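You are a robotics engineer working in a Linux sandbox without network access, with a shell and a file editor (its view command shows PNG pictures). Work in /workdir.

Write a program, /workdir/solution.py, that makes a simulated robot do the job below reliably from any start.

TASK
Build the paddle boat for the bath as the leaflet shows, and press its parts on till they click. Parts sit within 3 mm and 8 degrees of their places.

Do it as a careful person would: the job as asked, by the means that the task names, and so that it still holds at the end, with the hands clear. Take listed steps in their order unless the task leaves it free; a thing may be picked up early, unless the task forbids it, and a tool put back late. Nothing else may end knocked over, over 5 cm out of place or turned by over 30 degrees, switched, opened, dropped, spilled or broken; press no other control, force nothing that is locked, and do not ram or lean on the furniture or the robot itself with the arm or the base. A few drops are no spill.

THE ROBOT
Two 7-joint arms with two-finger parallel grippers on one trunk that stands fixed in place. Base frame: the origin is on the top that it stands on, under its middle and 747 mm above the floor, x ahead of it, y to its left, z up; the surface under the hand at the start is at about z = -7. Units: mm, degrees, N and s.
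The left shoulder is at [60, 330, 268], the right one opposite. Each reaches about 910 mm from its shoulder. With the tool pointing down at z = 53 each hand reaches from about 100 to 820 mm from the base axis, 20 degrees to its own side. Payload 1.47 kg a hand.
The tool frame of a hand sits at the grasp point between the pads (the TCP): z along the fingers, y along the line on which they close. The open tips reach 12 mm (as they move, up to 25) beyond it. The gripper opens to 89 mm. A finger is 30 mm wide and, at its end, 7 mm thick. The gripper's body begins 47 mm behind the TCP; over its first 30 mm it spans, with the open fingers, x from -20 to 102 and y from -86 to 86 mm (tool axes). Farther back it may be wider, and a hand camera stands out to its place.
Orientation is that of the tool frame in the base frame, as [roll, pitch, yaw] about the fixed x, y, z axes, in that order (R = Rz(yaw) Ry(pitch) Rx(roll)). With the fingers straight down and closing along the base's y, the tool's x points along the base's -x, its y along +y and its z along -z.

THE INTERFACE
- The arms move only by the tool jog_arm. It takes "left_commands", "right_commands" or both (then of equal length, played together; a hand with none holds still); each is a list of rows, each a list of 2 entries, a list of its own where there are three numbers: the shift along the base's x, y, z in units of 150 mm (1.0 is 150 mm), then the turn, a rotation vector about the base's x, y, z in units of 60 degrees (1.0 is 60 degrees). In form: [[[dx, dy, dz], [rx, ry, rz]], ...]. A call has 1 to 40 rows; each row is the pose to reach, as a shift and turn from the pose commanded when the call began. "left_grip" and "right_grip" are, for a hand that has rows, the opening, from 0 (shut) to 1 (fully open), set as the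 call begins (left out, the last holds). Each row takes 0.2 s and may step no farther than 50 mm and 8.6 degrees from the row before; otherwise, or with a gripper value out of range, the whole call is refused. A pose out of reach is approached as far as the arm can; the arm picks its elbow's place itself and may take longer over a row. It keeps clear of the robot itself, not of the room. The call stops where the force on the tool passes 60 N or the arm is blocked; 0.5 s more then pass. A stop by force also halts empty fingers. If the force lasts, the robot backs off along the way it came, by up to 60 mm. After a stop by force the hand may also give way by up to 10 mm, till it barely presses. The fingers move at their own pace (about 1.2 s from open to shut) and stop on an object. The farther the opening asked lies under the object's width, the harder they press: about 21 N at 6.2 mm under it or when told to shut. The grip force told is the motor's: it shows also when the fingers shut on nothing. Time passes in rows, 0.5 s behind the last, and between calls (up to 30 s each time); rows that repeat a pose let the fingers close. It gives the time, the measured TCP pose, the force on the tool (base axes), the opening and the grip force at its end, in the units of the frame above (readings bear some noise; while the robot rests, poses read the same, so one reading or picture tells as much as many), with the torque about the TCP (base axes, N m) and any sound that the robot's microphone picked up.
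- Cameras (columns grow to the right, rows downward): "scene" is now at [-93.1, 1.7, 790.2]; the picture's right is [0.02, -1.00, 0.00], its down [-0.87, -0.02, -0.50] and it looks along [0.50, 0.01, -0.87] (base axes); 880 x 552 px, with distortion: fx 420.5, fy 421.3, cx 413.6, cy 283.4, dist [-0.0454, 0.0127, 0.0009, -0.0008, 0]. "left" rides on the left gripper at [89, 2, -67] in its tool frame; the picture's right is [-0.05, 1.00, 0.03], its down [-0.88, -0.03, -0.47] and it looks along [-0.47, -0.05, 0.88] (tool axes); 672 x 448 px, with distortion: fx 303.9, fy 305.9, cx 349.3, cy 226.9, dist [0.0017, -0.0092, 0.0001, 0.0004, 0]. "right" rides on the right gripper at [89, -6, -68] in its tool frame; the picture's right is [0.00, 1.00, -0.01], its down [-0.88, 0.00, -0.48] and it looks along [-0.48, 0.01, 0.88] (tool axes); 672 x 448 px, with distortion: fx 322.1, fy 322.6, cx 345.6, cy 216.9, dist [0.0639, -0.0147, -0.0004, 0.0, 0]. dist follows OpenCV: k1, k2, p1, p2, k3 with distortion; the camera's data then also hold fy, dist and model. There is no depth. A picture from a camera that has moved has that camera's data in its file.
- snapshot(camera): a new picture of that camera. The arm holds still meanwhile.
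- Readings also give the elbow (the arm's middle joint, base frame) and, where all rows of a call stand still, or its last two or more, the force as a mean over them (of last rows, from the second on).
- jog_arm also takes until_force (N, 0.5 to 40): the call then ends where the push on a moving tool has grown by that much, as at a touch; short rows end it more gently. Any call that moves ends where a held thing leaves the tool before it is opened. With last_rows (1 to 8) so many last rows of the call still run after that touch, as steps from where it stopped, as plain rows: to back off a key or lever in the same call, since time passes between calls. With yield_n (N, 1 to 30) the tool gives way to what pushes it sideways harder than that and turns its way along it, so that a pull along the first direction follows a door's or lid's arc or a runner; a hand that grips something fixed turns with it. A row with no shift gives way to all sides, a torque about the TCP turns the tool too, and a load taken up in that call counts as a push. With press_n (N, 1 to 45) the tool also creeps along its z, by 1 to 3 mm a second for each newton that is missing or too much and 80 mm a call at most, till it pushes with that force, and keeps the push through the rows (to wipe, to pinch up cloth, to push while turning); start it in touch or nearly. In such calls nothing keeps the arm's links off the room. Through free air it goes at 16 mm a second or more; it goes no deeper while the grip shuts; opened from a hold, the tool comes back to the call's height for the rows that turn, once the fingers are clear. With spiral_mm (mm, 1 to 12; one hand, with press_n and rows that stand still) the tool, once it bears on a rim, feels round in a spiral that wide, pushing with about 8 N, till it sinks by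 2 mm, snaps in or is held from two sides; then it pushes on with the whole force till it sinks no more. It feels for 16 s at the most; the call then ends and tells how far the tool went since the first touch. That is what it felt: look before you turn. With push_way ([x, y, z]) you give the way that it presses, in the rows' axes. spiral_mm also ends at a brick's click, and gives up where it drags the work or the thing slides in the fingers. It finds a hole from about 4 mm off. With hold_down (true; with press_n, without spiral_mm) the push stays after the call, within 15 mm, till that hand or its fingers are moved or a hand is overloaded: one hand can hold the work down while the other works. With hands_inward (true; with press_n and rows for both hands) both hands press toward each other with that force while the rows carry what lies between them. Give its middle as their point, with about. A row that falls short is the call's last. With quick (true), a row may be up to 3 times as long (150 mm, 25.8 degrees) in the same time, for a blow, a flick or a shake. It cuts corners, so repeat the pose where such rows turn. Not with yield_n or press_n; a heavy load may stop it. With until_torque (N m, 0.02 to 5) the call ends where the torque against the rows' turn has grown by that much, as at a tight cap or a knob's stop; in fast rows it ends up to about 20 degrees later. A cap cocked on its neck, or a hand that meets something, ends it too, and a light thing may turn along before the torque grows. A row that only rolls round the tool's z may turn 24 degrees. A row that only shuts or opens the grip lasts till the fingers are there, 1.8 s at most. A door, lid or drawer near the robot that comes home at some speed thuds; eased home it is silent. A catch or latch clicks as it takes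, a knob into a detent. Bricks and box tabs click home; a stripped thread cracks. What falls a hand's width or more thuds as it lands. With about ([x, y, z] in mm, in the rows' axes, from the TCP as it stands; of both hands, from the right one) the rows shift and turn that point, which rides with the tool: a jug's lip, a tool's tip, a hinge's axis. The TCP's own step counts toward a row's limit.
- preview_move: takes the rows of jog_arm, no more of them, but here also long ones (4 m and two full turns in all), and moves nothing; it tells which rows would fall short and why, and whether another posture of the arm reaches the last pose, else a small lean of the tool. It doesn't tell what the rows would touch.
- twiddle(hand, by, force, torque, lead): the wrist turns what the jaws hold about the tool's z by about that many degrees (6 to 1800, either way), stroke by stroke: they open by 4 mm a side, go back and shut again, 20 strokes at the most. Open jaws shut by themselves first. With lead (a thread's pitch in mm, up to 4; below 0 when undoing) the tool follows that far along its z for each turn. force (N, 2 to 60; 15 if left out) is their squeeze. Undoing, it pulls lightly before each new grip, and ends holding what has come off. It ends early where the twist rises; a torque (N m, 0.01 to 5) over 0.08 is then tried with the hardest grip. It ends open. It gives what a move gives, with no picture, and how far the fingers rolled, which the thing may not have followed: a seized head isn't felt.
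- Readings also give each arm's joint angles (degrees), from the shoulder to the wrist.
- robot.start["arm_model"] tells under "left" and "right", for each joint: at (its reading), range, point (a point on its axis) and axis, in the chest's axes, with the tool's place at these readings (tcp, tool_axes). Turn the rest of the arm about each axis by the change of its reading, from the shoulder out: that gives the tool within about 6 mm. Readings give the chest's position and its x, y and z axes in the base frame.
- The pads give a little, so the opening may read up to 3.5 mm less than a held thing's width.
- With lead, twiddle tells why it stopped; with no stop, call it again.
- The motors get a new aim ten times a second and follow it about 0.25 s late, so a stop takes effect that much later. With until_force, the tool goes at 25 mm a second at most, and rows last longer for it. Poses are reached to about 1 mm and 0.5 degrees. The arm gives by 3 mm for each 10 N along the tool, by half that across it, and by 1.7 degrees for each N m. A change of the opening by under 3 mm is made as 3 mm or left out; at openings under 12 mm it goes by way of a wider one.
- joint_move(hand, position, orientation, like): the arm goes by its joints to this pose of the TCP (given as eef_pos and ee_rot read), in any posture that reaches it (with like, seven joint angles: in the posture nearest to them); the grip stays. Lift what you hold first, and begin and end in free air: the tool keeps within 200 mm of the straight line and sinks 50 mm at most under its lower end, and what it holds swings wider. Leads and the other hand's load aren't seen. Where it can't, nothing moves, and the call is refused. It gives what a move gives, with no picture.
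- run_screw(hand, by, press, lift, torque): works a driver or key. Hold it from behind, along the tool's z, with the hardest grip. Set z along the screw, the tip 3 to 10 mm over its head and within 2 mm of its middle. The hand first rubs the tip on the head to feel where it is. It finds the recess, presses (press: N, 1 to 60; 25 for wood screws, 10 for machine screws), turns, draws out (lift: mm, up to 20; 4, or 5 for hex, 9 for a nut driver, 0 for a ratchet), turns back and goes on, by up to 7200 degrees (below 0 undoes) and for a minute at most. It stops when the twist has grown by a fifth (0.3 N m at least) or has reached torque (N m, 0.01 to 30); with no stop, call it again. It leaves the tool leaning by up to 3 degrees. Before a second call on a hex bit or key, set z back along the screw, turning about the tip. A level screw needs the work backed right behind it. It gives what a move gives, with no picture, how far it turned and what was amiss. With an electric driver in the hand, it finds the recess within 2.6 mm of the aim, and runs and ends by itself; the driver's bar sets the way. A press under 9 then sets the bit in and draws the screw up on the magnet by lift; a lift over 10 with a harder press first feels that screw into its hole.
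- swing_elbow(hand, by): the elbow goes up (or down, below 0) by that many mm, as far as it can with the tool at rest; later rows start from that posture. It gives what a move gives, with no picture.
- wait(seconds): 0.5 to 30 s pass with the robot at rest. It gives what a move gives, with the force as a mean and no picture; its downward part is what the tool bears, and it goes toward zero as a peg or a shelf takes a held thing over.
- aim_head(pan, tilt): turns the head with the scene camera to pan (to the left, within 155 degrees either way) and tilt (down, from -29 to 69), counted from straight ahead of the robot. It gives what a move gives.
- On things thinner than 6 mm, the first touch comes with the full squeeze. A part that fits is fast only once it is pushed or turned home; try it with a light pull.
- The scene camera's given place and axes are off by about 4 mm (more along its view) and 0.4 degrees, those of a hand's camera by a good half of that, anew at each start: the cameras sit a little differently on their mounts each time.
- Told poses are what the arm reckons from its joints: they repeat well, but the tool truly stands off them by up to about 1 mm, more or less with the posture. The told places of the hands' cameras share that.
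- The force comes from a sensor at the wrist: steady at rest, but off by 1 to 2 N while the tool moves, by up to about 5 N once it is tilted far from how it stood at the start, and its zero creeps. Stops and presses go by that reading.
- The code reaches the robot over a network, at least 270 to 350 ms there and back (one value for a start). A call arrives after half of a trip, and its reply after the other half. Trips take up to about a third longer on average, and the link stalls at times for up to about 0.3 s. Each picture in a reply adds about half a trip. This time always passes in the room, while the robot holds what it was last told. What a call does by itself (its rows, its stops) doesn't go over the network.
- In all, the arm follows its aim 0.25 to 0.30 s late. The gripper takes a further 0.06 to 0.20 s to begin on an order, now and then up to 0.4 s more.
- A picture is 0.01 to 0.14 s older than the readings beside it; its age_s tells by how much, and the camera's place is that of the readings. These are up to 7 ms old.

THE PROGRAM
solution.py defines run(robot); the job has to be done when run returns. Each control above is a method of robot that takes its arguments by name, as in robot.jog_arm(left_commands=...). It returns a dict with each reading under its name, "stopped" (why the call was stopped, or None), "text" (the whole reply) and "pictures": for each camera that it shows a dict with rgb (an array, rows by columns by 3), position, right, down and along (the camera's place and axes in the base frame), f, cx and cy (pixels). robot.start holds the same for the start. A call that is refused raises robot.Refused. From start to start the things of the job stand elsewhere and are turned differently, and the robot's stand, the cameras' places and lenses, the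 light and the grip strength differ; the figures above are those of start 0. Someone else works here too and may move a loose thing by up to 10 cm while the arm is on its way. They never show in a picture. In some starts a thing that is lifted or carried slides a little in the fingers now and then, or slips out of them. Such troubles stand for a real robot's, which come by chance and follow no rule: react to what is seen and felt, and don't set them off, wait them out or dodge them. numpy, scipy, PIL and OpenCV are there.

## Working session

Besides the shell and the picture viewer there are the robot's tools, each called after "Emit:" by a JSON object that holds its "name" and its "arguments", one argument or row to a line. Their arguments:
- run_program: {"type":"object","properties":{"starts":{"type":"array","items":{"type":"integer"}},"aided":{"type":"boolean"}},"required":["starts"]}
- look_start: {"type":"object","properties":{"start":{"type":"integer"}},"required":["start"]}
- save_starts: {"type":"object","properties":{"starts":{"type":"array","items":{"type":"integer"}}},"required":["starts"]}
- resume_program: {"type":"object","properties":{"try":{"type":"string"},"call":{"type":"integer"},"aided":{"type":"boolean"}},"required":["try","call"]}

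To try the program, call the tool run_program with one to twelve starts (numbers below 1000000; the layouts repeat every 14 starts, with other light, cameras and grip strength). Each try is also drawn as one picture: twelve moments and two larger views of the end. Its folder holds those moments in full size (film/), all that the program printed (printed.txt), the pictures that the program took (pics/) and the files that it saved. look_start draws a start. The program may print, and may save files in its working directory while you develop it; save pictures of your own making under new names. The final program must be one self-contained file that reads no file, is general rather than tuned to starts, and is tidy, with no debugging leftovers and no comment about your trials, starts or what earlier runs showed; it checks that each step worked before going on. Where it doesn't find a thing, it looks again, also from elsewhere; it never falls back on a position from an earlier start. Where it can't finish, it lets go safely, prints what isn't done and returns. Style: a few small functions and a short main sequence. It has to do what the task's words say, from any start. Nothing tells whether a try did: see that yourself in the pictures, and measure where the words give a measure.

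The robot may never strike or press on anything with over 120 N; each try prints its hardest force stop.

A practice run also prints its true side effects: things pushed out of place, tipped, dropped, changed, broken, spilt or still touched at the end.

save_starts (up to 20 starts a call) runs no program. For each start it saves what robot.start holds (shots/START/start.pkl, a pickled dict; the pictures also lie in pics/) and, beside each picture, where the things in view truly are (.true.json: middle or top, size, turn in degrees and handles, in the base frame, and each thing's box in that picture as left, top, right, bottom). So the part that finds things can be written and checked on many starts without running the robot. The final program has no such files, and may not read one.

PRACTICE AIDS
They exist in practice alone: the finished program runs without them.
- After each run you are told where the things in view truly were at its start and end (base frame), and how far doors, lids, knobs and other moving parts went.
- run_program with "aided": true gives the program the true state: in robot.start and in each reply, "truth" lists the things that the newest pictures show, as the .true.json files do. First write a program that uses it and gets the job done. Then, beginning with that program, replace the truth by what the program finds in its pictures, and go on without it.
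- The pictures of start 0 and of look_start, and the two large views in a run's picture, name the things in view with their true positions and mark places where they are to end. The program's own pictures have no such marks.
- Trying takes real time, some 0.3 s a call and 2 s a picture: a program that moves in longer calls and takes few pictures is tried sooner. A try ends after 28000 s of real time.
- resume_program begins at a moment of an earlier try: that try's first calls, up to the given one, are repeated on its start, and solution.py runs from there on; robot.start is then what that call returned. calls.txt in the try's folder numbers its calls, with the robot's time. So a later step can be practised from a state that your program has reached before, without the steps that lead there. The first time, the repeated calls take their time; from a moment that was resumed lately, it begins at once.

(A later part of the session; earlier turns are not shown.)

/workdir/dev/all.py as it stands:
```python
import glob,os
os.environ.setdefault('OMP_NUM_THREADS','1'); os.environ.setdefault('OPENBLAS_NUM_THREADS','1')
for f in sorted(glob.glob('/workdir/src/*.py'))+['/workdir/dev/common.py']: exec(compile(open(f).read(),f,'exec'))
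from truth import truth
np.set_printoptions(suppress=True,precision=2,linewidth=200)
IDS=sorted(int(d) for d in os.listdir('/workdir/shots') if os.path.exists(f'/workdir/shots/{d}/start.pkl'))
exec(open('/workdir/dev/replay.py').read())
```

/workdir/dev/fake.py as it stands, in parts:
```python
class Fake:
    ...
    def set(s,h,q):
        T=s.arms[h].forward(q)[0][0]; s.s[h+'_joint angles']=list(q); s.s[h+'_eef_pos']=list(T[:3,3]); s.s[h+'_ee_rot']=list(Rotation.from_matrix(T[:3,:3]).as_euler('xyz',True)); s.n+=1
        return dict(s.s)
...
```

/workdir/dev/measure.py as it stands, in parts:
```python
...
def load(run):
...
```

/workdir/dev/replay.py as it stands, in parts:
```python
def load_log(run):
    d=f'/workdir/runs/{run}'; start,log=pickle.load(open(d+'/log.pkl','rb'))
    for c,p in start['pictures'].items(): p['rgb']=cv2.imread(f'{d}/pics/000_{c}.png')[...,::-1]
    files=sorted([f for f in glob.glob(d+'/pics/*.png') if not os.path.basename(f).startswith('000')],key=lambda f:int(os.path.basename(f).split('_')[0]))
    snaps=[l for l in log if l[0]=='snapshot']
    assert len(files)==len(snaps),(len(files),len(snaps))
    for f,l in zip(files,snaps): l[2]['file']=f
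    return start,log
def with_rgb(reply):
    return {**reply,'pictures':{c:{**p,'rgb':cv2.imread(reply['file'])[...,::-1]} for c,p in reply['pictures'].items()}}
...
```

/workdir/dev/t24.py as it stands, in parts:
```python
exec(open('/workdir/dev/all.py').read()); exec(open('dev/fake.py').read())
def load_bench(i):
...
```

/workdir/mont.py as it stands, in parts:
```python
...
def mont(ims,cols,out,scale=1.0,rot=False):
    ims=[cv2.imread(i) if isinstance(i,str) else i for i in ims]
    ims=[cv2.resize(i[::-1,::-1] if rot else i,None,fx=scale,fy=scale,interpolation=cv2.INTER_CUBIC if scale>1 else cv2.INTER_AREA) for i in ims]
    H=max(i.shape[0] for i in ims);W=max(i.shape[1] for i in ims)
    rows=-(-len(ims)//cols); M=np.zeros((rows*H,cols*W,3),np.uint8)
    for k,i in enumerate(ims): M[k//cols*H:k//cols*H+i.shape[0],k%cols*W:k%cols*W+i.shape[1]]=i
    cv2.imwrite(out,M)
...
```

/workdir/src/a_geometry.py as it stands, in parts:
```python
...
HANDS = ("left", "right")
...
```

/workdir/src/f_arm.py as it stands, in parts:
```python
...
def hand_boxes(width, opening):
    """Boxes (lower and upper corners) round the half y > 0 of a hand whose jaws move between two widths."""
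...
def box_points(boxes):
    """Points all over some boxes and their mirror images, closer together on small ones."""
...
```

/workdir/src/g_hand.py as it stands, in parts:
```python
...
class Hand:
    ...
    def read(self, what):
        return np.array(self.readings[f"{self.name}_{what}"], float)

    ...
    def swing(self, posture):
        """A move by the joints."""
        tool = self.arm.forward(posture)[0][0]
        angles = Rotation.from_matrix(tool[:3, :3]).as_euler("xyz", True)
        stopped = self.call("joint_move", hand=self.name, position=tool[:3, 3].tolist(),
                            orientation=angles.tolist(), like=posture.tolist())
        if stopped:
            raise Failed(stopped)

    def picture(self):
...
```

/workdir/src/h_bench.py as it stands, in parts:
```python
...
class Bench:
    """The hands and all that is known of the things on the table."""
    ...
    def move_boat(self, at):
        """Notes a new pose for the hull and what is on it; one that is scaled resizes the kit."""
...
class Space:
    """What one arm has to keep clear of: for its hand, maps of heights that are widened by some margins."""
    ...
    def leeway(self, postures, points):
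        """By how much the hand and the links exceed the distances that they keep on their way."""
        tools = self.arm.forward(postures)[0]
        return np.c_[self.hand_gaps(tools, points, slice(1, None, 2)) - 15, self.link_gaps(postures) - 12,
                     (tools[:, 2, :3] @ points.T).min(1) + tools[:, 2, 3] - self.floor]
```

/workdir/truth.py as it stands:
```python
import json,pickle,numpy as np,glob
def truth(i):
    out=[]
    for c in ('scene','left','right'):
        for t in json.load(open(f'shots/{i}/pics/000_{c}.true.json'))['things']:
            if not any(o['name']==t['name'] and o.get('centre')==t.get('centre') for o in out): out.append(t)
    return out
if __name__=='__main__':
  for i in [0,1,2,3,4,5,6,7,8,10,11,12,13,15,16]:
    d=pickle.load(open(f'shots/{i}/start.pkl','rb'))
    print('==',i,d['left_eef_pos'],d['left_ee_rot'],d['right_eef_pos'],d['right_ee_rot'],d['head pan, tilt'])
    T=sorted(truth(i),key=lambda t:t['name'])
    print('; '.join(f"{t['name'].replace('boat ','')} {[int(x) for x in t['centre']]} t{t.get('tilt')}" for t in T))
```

```bash
cd /workdir; cut -c1-170 runs/011_start2/trace.txt; grep -A8 'TAKE vent' runs/011_start1/trace.txt; python3 -c "
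from truth import truth
print([t for t in truth(2) if 'leaf' in t['name']])"
```

```text
64    fit_hull hull 0.64 [-0.2 -0.3  0.6] [ 0.2 -0.1  0. ] err [ 0.6 -0.1  0.2] lean 5/0
64    fit_hull hull 0.65 [-0.1  0.  -0.6] [-0.2  0.1 -0.1] err [ 0.5 -0.  -0.4] lean 0/0
64 CHECKPOINT hull
68 TAKE ballast right cost 23 (0,0) lean 1/0 w 23.0 [467.   23.3  20.3] L1 -> [302.4 145.1   5.2] L0 t 156.6
70    take ballast 0.62 [-0.1 -0.1  0. ] [0. 0. 0.] err [-0.2  0.2  0.3] lean 1/0
73    width 23.2
75    width 23.2
76    follow_held ballast 0.68 [-0.   0.2  0.9] [-0.4 -1.   0.3] err [0.3 0.3 0.5] lean 1/1
80 TAKE hull right cost 5 (0,0) lean 0/0 w 25.4 [530.5 -60.   26.6] L0 -> [469.5   3.    5.2] L0 t 182.5
82    take hull 0.68 [0. 0. 0.] [0. 0. 0.] err [ 0.6  0.  -0.4] lean 0/0
85    width 25.2
87    width 25.2
88    follow_held hull 0.64 [-0.3 -0.   0.5] [ 0.2  0.2 -0.1] err [ 0.8 -0.1  0.4] lean 0/0
98    fit_hull hull 0.66 [ 0.6 -0.1 -0.2] [-0.1 -0.1 -0.2] err [ 0.   0.4 -0.4] lean 0/0
98 CHECKPOINT ballast
102 TAKE ballast right cost 13 (0,1) lean 1/0 w 23.0 [303.2 144.8  20.3] L1 -> [470.    2.4  26. ] L0 t 230.1
104    take ballast 0.86 [-0.  -0.2  0. ] [ 0. -0.  0.] err [0.2 0.6 0.3] lean 1/0
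107    width 22.7
109    width 22.7
110    follow_held ballast 0.82 [ 1.5 -0.1 -0.2] [ 0.1  2.8 -0. ] err [0.8 1.2 0.9] lean 3/1
110    fit_hull hull 0.71 [ 0.1 -0.4  0. ] [ 0.  -0.   0.1] err [ 0.2  0.  -0.4] lean 0/0
112    follow_held ballast 0.80 [-0.7 -0.1  0.4] [ 0.1 -2.3  0. ] err [0.1 0.2 0.4] lean 2/2
112    fit_hull hull 0.67 [ 0.1 -0.1  0. ] [-0.  0.  0.] err [ 0.2 -0.1 -0.4] lean 0/0
112    aim [470.1   1.7  74.2]
114      jog r [  0.3  -0.1 -25.9] [ 0.3  0.4 -0.3] -> [469.9   1.6  74.7] F [-0.6  0.  -0.7] 22.7  
117 CHECKPOINT cabin
121 TAKE cabin right cost 5 (0,0) lean 0/0 w 49.5 [330.5  20.4  24.3] L0 -> [470.2   1.9  38.8] L0 t 268.2
123    take cabin 0.70 [ 0.1 -0.5  0. ] [ 0. -0.  0.] err [ 0.6 -0.1  0.3] lean 0/0
126    width 49.6
128    width 49.6
129    follow_held cabin 0.58 [ 0.4 -0.1  0.2] [0.4 0.1 0. ] err [0.6 0.4 0.3] lean 0/0
129    fit_hull hull 0.72 [0.1 0.1 0. ] [ 0. -0. -0.] err [ 0.4 -0.1 -0.4] lean 0/0
131    follow_held cabin 0.65 [-0.   0.   0.1] [-0.  0. -0.] err [-0.2  0.8  0.6] lean 0/0
131    fit_hull hull 0.71 [-0. -0.  0.] [-0.   0.  -0.1] err [ 0.3 -0.1 -0.4] lean 0/0
131    aim [470.3   1.2  75.1]
133      jog r [ -0.6   0.3 -16.2] [-0.3 -0.   0. ] -> [470.    1.   76.9] F [-0.4 -0.2  0.6] 49.6  stopped in row 11 (right hand): the forc
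134      jog r [ 0.  0. -2.] [0. 0. 0.] -> [470.2   1.2  76.9] F [-1.2 -0.7  3.6] 49.6  
135      jog r [-0.6 -0.5 -2. ] [ 0.1 -0.2 -0. ] -> [470.    1.2  76.9] F [-1.  -0.6  6.5] 49.6  
136      jog r [-0.5 -0.7 -2. ] [0.1 0.4 0. ] -> [470.3   1.3  76.7] F [-2.1 -1.6  9.6] 49.6  
137      jog r [-1.1 -1.1 -2. ] [ 0.2 -0.2 -0. ] -> [470.1   1.2  76.8] F [-0.1 -0.4 11.5] 49.6  
138      jog r [-0.6 -0.9 -2. ] [0.  0.2 0. ] -> [470.1   1.1  76.7] F [-0.7 -0.1 14.5] 49.6  
139      jog r [-0.7 -0.7 -2. ] [0.  0.3 0. ] -> [470.1   0.9  76.7] F [-0.2  0.7 17.1] 49.6  
140      jog r [-0.7 -0.4 -2. ] [-0.2  0.1 -0.1] -> [470.    0.8  76.5] F [ 0.  -0.2 19.7] 49.6  
141      jog r [-0.5 -0.4 -2. ] [-0.3  0.4 -0. ] -> [470.1   0.9  76.6] F [-0.9 -0.7 21.6] 49.6  
142      jog r [-0.8 -0.6 -2. ] [-0.1 -0.  -0.1] -> [470.1   0.9  76.4] F [-0.6 -0.4 23.7] 49.6  
143      jog r [-0.8 -0.5 -2. ] [-0.3  0.2 -0.1] -> [470.1   1.   76.4] F [-0.5 -0.1 26.7] 49.6  
144      jog r [-0.8 -0.6 -2. ] [-0.1  0.2  0.3] -> [470.2   1.1  76.5] F [-0.2 -0.6 29.6] 49.6  
145      jog r [-0.8 -0.7 -2. ] [ 0.  -0.1 -0. ] -> [470.    1.2  76.3] F [ 0.1 -0.2 31.8] 49.6  
146      jog r [-0.6 -0.8 -2. ] [-0.2  0.2 -0.1] -> [470.1   1.6  75.2] F [ 0.3  1.5 33.6] 49.6 snap 
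150 CHECKPOINT wheel
154 TAKE wheel right cost 8 (0,1) lean 10/0 w 41.1 [756.2 -44.   31.3] L0 -> [ 498.4 -104.    12.3] L10 t 326.3
156    take wheel 0.79 [ 0.  -0.2  0. ] [0. 0. 0.] err [ 0.2 -0.2  0.3] lean 0/0
159    width 41.2
162    width 41.2
163    follow_held wheel 0.64 [-0.1  0.   0.9] [-0.  -0.2  0.3] err [0.5 0.7 0.4] lean 10/10
163    fit_hull hull 0.61 [ 0.7 -0.1  0. ] [ 0.  -0.   0.2] err [ 0.  -0.2 -0.4] lean 0/0
165    follow_held wheel 0.60 [-0.  0.  0.] [-0.  0.  0.] err [ 0.2 -0.1 -0.1] lean 10/10
165    fit_hull hull 0.64 [ 0.3 -0.1  0. ] [-0.  0. -0.] err [ 0.3 -0.3 -0.4] lean 0/0
165    aim [ 498.5 -100.7   77.9]
167      jog r [ -0.8   0.  -19.5] [-0.  -0.1  0.2] -> [ 498.2 -100.6   77.5] F [-0.4 -0.2 -0.3] 41.2  
170 CHECKPOINT clip
174 TAKE clip right cost 30 (2,1) lean 31/30 w 25.2 [835.2 -63.6  13.4] L1 -> [304.   69.8   5.2] L0 t 367.4
177    take clip 0.78 [-0.6  0.2  0. ] [0. 0. 0.] err [-0.4  0.6  1.4] lean 1/0
180    width 25.2
183    width 25.2
184    follow_held clip 0.80 [ 2.3  0.1 -0.7] [-0.1  5.1 -0. ] err [1.6 1.3 0.3] lean 5/2
192    settle clip 0.86 [-1.2 -1.7 -0.8] [-0.3 -0.4 -0.5] err [0.6 0.2 0. ] lean 0/0
192 TAKE clip right cost 24 (0,7) lean 0/0 w 25.2 [302.6  68.2  12. ] L0 -> [ 468.1 -108.    41. ] L0 t 409.3
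194    take clip 0.86 [ 0.2 -0.   0. ] [ 0.  0. -0.] err [0.8 0.2 0. ] lean 0/0
197    width 25.2
199    width 25.2
200    follow_held clip 0.80 [-0.5 -0.1  0.7] [ 0.2 -1.9 -0.7] err [ 0.1  0.4 -0.1] lean 2/1
200    fit_hull hull 0.64 [-0.   0.1  0. ] [ 0. -0. -0.] err [ 0.3  0.8 -0.4] lean 0/0
205      jog l [-0. -0. -7.] [0 0 0] -> [451.2  78.1  63.1] F [-0.1  0.3  0.9] 0.0  stopped in row 5 (left hand): the force 
206      jog l [ 0.  0. -2.] [0. 0. 0.] -> [451.4  77.9  63.1] F [-1.1  0.9  4.2] 0.0  
207      jog l [-0.7  0.6 -2. ] [-0.  -0.   0.2] -> [451.4  78.   63.1] F [-1.3  0.6  7.3] 0.0  
208      jog l [-0.9  0.5 -2. ] [0.3 0.1 0.3] -> [451.4  78.   63. ] F [-1.3  1.8 10.8] 0.0  
209      jog l [-1.   0.8 -2. ] [0.3 0.2 0.3] -> [451.5  78.   63. ] F [-1.1  1.  13.2] 0.0  
210      jog l [-1.2  0.7 -2. ] [ 0.2  0.1 -0.3] -> [451.5  78.   63. ] F [-0.8  0.  16.1] 0.0  
211      jog l [-1.3  0.6 -2. ] [ 0.3  0.1 -0.4] -> [451.4  77.9  63. ] F [ 1.8 -1.  17.9] 0.0  
212      jog l [-0.8  0.5 -2. ] [ 0.   0.2 -0.1] -> [451.5  77.9  63. ] F [-0.2  0.5 22.3] 0.0  
214    follow_held clip 0.79 [-0.9 -0.   0.6] [-0.1 -1.8  0.4] err [-0.6 -0.4 -1.2] lean 2/2
214    fit_hull hull 0.57 [-0.1 -0.3  0. ] [-0.  0. -0.] err [ 0.2  0.6 -0.4] lean 0/0
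214    aim [ 458.4 -110.7   74.1]
216      jog r [ -0.    0.1 -11.8] [-0.1 -0.  -0. ] -> [ 458.3 -111.    79.3] F [-1.3 -0.7  0.8] 25.2  stopped in row 6 (right hand): the force
219      jog r [  0.1   0.  -11. ] [-0.1 -0.   0.1] -> [ 459.2 -110.3   80.2] F [-0.8 -0.6  0.6] 25.2  stopped in row 6 (right hand): the force
222      jog r [ -0.4   0.5 -10.2] [-0.1 -0.   0.1] -> [ 457.5 -111.2   75.9] F [-1.7 -1.   3.4] 25.2  
223      jog r [ 0.  0. -2.] [0. 0. 0.] -> [ 457.4 -110.9   74.7] F [-1.3 -1.2  4.9] 25.2 snap 
230 CHECKPOINT clip
236 TAKE clip right cost 25 (0,8) lean 1/0 w 25.2 [ 716.8 -127.4   12.2] L1 -> [528.6 -91.9  41.1] L0 t 486.8
238    take clip 0.86 [-0.1 -0.1  0. ] [0. 0. 0.] err [0.7 0.5 0.2] lean 1/0
241    width 25.2
243    width 25.2
244    follow_held clip 0.77 [ 0.4 -0.1  0.5] [ 0.2  1.2 -0.2] err [0.3 0.2 0.2] lean 2/1
244    fit_hull hull 0.66 [-0.7 -0.4  0. ] [0.  0.  0.4] err [-0.4  0.1 -0.4] lean 0/0
249      jog l [-0. -0. -7.] [0 0 0] -> [449.4  77.2  62.9] F [0.  0.5 1. ] 0.0  stopped in row 4 (left hand): the force 
250      jog l [ 0.  0. -2.] [0. 0. 0.] -> [449.5  77.1  62.9] F [-1.5  1.4  5. ] 0.0  
251      jog l [-0.7  0.5 -2. ] [ 0.1 -0.2  0. ] -> [449.4  77.2  62.9] F [-1.6  2.6  8.4] 0.0  
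252      jog l [-0.7  0.7 -2. ] [ 0.2 -0.1  0. ] -> [449.4  77.1  62.9] F [-0.7  1.9 11.1] 0.0  
253      jog l [-0.6  0.8 -2. ] [0.  0.2 0. ] -> [449.4  77.1  62.8] F [-2.5  1.4 14.9] 0.0  
254      jog l [-0.9  0.8 -2. ] [0.1 0.1 0. ] -> [449.4  77.2  62.8] F [-2.4  0.6 17.5] 0.0  
255      jog l [-1.   0.6 -2. ] [0.3 0.2 0. ] -> [449.5  77.   62.8] F [-1.8  1.6 20.8] 0.0  
257    follow_held clip 0.77 [-0.1  0.   0. ] [ 0.1 -0.  -0.3] err [ 0.6 -0.  -0.4] lean 0/2
257    fit_hull hull 0.62 [ 0.3 -0.3  0. ] [ 0.   0.  -0.1] err [-0.1 -0.2 -0.4] lean 0/0
257    aim [537.5 -89.9  75. ]
259      jog r [  0.6   0.9 -10.4] [-0.1 -0.2  0.1] -> [537.6 -89.7  77.5] F [-0.8 -0.8  1.6] 25.2  stopped in row 7 (right hand): the force
260      jog r [ 0.  0. -2.] [0. 0. 0.] -> [537.7 -89.6  77.2] F [-1.9 -1.4  4.5] 25.2  
261      jog r [-0.5 -0.4 -2. ] [ 0.1 -0.2 -0.2] -> [538.2 -89.6  76.3] F [-2.3 -2.1  6.3] 25.2 snap 
268 CHECKPOINT vent
274    settle vent 0.79 [ 0.9  0.4 -1.3] [-3.3 -1.  -3.4] err [ 0.6 -0.1 -0.4] lean 85/83
274 TAKE vent right cost 41 (6,1) lean 45/40 w 21.3 [661.6 105.9  14.6] L85 -> [336.  -34.9   5.2] L0 t 556.9
276    take vent 0.79 [ 0.1 -0.4  0. ] [ 0. -0.  0.] err [ 0.7 -0.4 -0.4] lean 85/83
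279    width 20.7
282    width 20.7
283    follow_held vent 0.68 [ 0.9 -0.1  0.1] [0.  0.4 0. ] err [-0.3  0.1  0.5] lean 0/2
291 TAKE vent left cost 14 (0,6) lean 0/0 w 21.3 [336.5 -34.2  21. ] L0 -> [466.  -59.9  38.7] L0 t 595.6
296    take vent 0.79 [-0.5 -0.6  0. ] [0. 0. 0.] err [-0.   0.2  0. ] lean 0/0
299    width 20.4
301    width 20.4
302    follow_held vent 0.46 [-0.1  0.3 -0. ] [-0.2  3.5 -0. ] err [-0.2  0.6 -0.3] lean 3/0
302    fit_hull hull 0.59 [-0.3 -0.6  0. ] [0.  0.  0.1] err [-0.5 -0.7 -0.4] lean 0/0
304    follow_held vent 0.53 [ 0.  -0.   0.6] [ 0.2  1.2 -0. ] err [-0.6  1.5 -0.2] lean 1/3
304    fit_hull hull 0.55 [-0.2  0.2  0. ] [-0.  -0.  -0.2] err [-0.7 -0.5 -0.4] lean 0/0
304    aim [465.6 -63.4  73.9]
306      jog l [ -0.   -0.5 -11.3] [ 0.2 -0.2  0.2] -> [466.  -63.3  74.7] F [-0.8  0.7  2.3] 20.4  
307      jog l [ 0.  0. -2.] [0. 0. 0.] -> [466.1 -63.3  74.2] F [-1.9  2.2  5.8] 20.4 snap 
311 CHECKPOINT vent
315 TAKE vent left cost 64 (27,1) lean 50/40 w 21.3 [819.5  82.8  14.6] L90 -> [304.   69.8   5.2] L0 t 645.0
318    take vent 0.81 [-0.2  0.4  0. ] [-0. -0.  0.] err [-0.6  0.2 -0.4] lean 90/83
321    width 21.6
324    width 21.3
325    follow_held vent 0.19 [0.8 0.6 0.4] [-0.6 -0.8  0.3] err [-0.7 -0.6 -0.1] lean 1/7
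325 FAILED the vent has slid in the fingers ['mount', 'carry', 'follow_held']
105 TAKE vent left cost 71 (6,0) lean 45/40 w 24.1 [357.6 140.9  17.5] L85 -> [435.4 286.9   6.2] L0 t 235.5
107    take vent 0.73 [-0.6 -0.4  0. ] [0. 0. 0.] err [ 0.  -0.6  0.5] lean 85/83
110    width 23.7
112    width 23.7
113    follow_held vent 0.00 [ 1.  -0.4 -0.3] [0.2 1.5 0.3] err [1.1 0.2 0.7] lean 2/2
113 FAILED the vent has slid in the fingers ['place_hull', 'carry', 'follow_held']
[]
```

View /workdir/runs/011_start2/film.png

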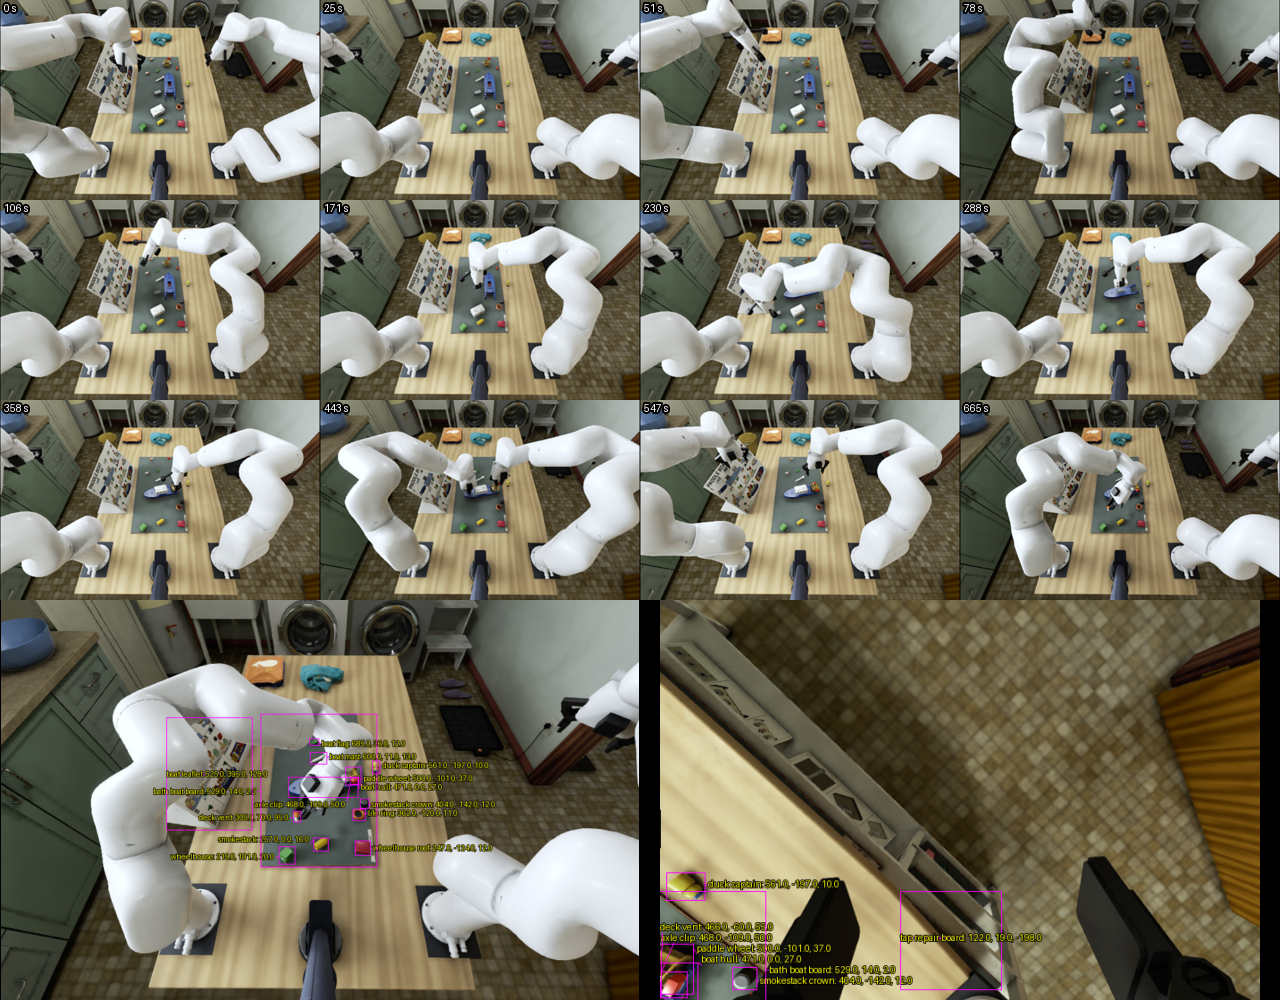

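```bash
cd /workdir && cat >> dev/replay.py <<'E'
def restore(b,run,call=None):
    S=pickle.load(open(f'/workdir/runs/{run}/states.pkl','rb')); k=max([c for c in S if call is None or c<=call] or [min(S)])
    s,b.board,b.leaflet,parts,hands=S[k]; b.move_boat(parts[0][0]@np.diag([s/b.scale]*3+[1]))
    for p,(a,m) in zip(b.parts,parts): p.at,p.mounted=a,m
    for h,v in zip(b.hands,hands): h.told_mount,h.mount,h.tint=v
def view_at(run,call,cache={}):
    if run not in cache: cache[run]=load_log(run)
    start,log=cache[run]; R=types.SimpleNamespace(start=start); b=Bench(R); restore(b,run,call)
    for n,a,r in log[:call]:
        if n!='snapshot' and not isinstance(r,str): b.hands[0].readings.update(r)
    n,a,r=log[call-1]; R.snapshot=lambda camera:with_rgb(r); v=b.hands[HANDS.index(a['camera'])].picture(); v.truth=r.get('truth',[]); return b,v
E
cat > dev/t25.py <<'E'
exec(open('/workdir/dev/all.py').read())
run='011_start2'; start,log=load_log(run); b=Bench(types.SimpleNamespace(start=start)); restore(b,run,0); print(b.leaflet[:3,3],b.board[:3,3])
for k,(n,a,r) in enumerate(log[:50]):
    if n=='snapshot':
        if k>28: print(k+1,[(t['centre'],t['yaw']) for t in r['truth'] if 'leaf' in t['name']])
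        continue
    if n=='joint_move' and k>28:
        h=b.hands[HANDS.index(a['hand'])]; sp=Space(b,h,h.other.posture); q=np.array(r[h.name+'_joint angles'])
        print(k+1,r['t'],h.name,q.round(),np.abs(q-a['like']).max().round(),sp.leeway(np.linspace(h.posture,q,40),box_points(hand_boxes(88,88))).min(0).round(),r.get('heard'))
    b.hands[0].readings.update(r)
mont([view_at(r,c)[1].rgb[...,::-1] for r,c in [(run,325),('011_start1',113),(run,304),(run,214)]],2,'v/a.png')
E
python3 dev/t25.py
```

```text
[522.47 211.45   4.85] [528.99  14.3    5.17]
30 56.8 left [ 38.  11.   2. 113.  33.  46. -81.] 2.0 [134. 134. 125. 132. 137.] None
31 []
32 60.4 left [36. 26.  1. 96.  3. 30. -5.] 1.0 [124. 123. 122. 130. 133.] None
33 []
34 66.1 left [  33.  -16.   -0.  136.   15.   84. -152.] 1.0 [122. 122. 120. 134. 129.] None
35 []
36 68.5 left [  28.   -9.    0.  130.    7.   65. -135.] 0.0 [164. 161. 135. 168. 134.] None
37 []
38 73.2 left [ 19.   4.  -2. 128.   4.  21.  -6.] 2.0 [112.  99.  86. 105. 123.] None
39 []
40 76.3 left [ 12.  40.  -1.  74.   7.  38. -13.] 1.0 [112.  99.  86. 105. 137.] None
41 []
42 78.5 left [ 12.  38.  -1.  70.   6.  44. -12.] 0.0 [167. 156. 144. 107. 138.] None
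43 80.3 left [-12.   4.  -2. 100.   4.  52.  -6.] 2.0 [  8.   4.  -2. 109. 177.] None
44 82.2 left [-39. -30.  -1. 130.  -0.  60.   0.] 1.0 [109.  97.  96. 111. 283.] None
45 86.8 right [  19.  -30.    1.  151.   25.   75. -130.] 1.0 [160. 160. 159. 111. 130.] None
46 []
47 89.7 right [ 15. -19.  -0. 147.  36.  46. -89.] 0.0 [145. 145. 145. 176. 128.] None
48 []
49 92.7 right [ 12.   6.   6. 125.  23.  25. -40.] 6.0 [131. 128. 126. 164. 129.] None
50 []
```

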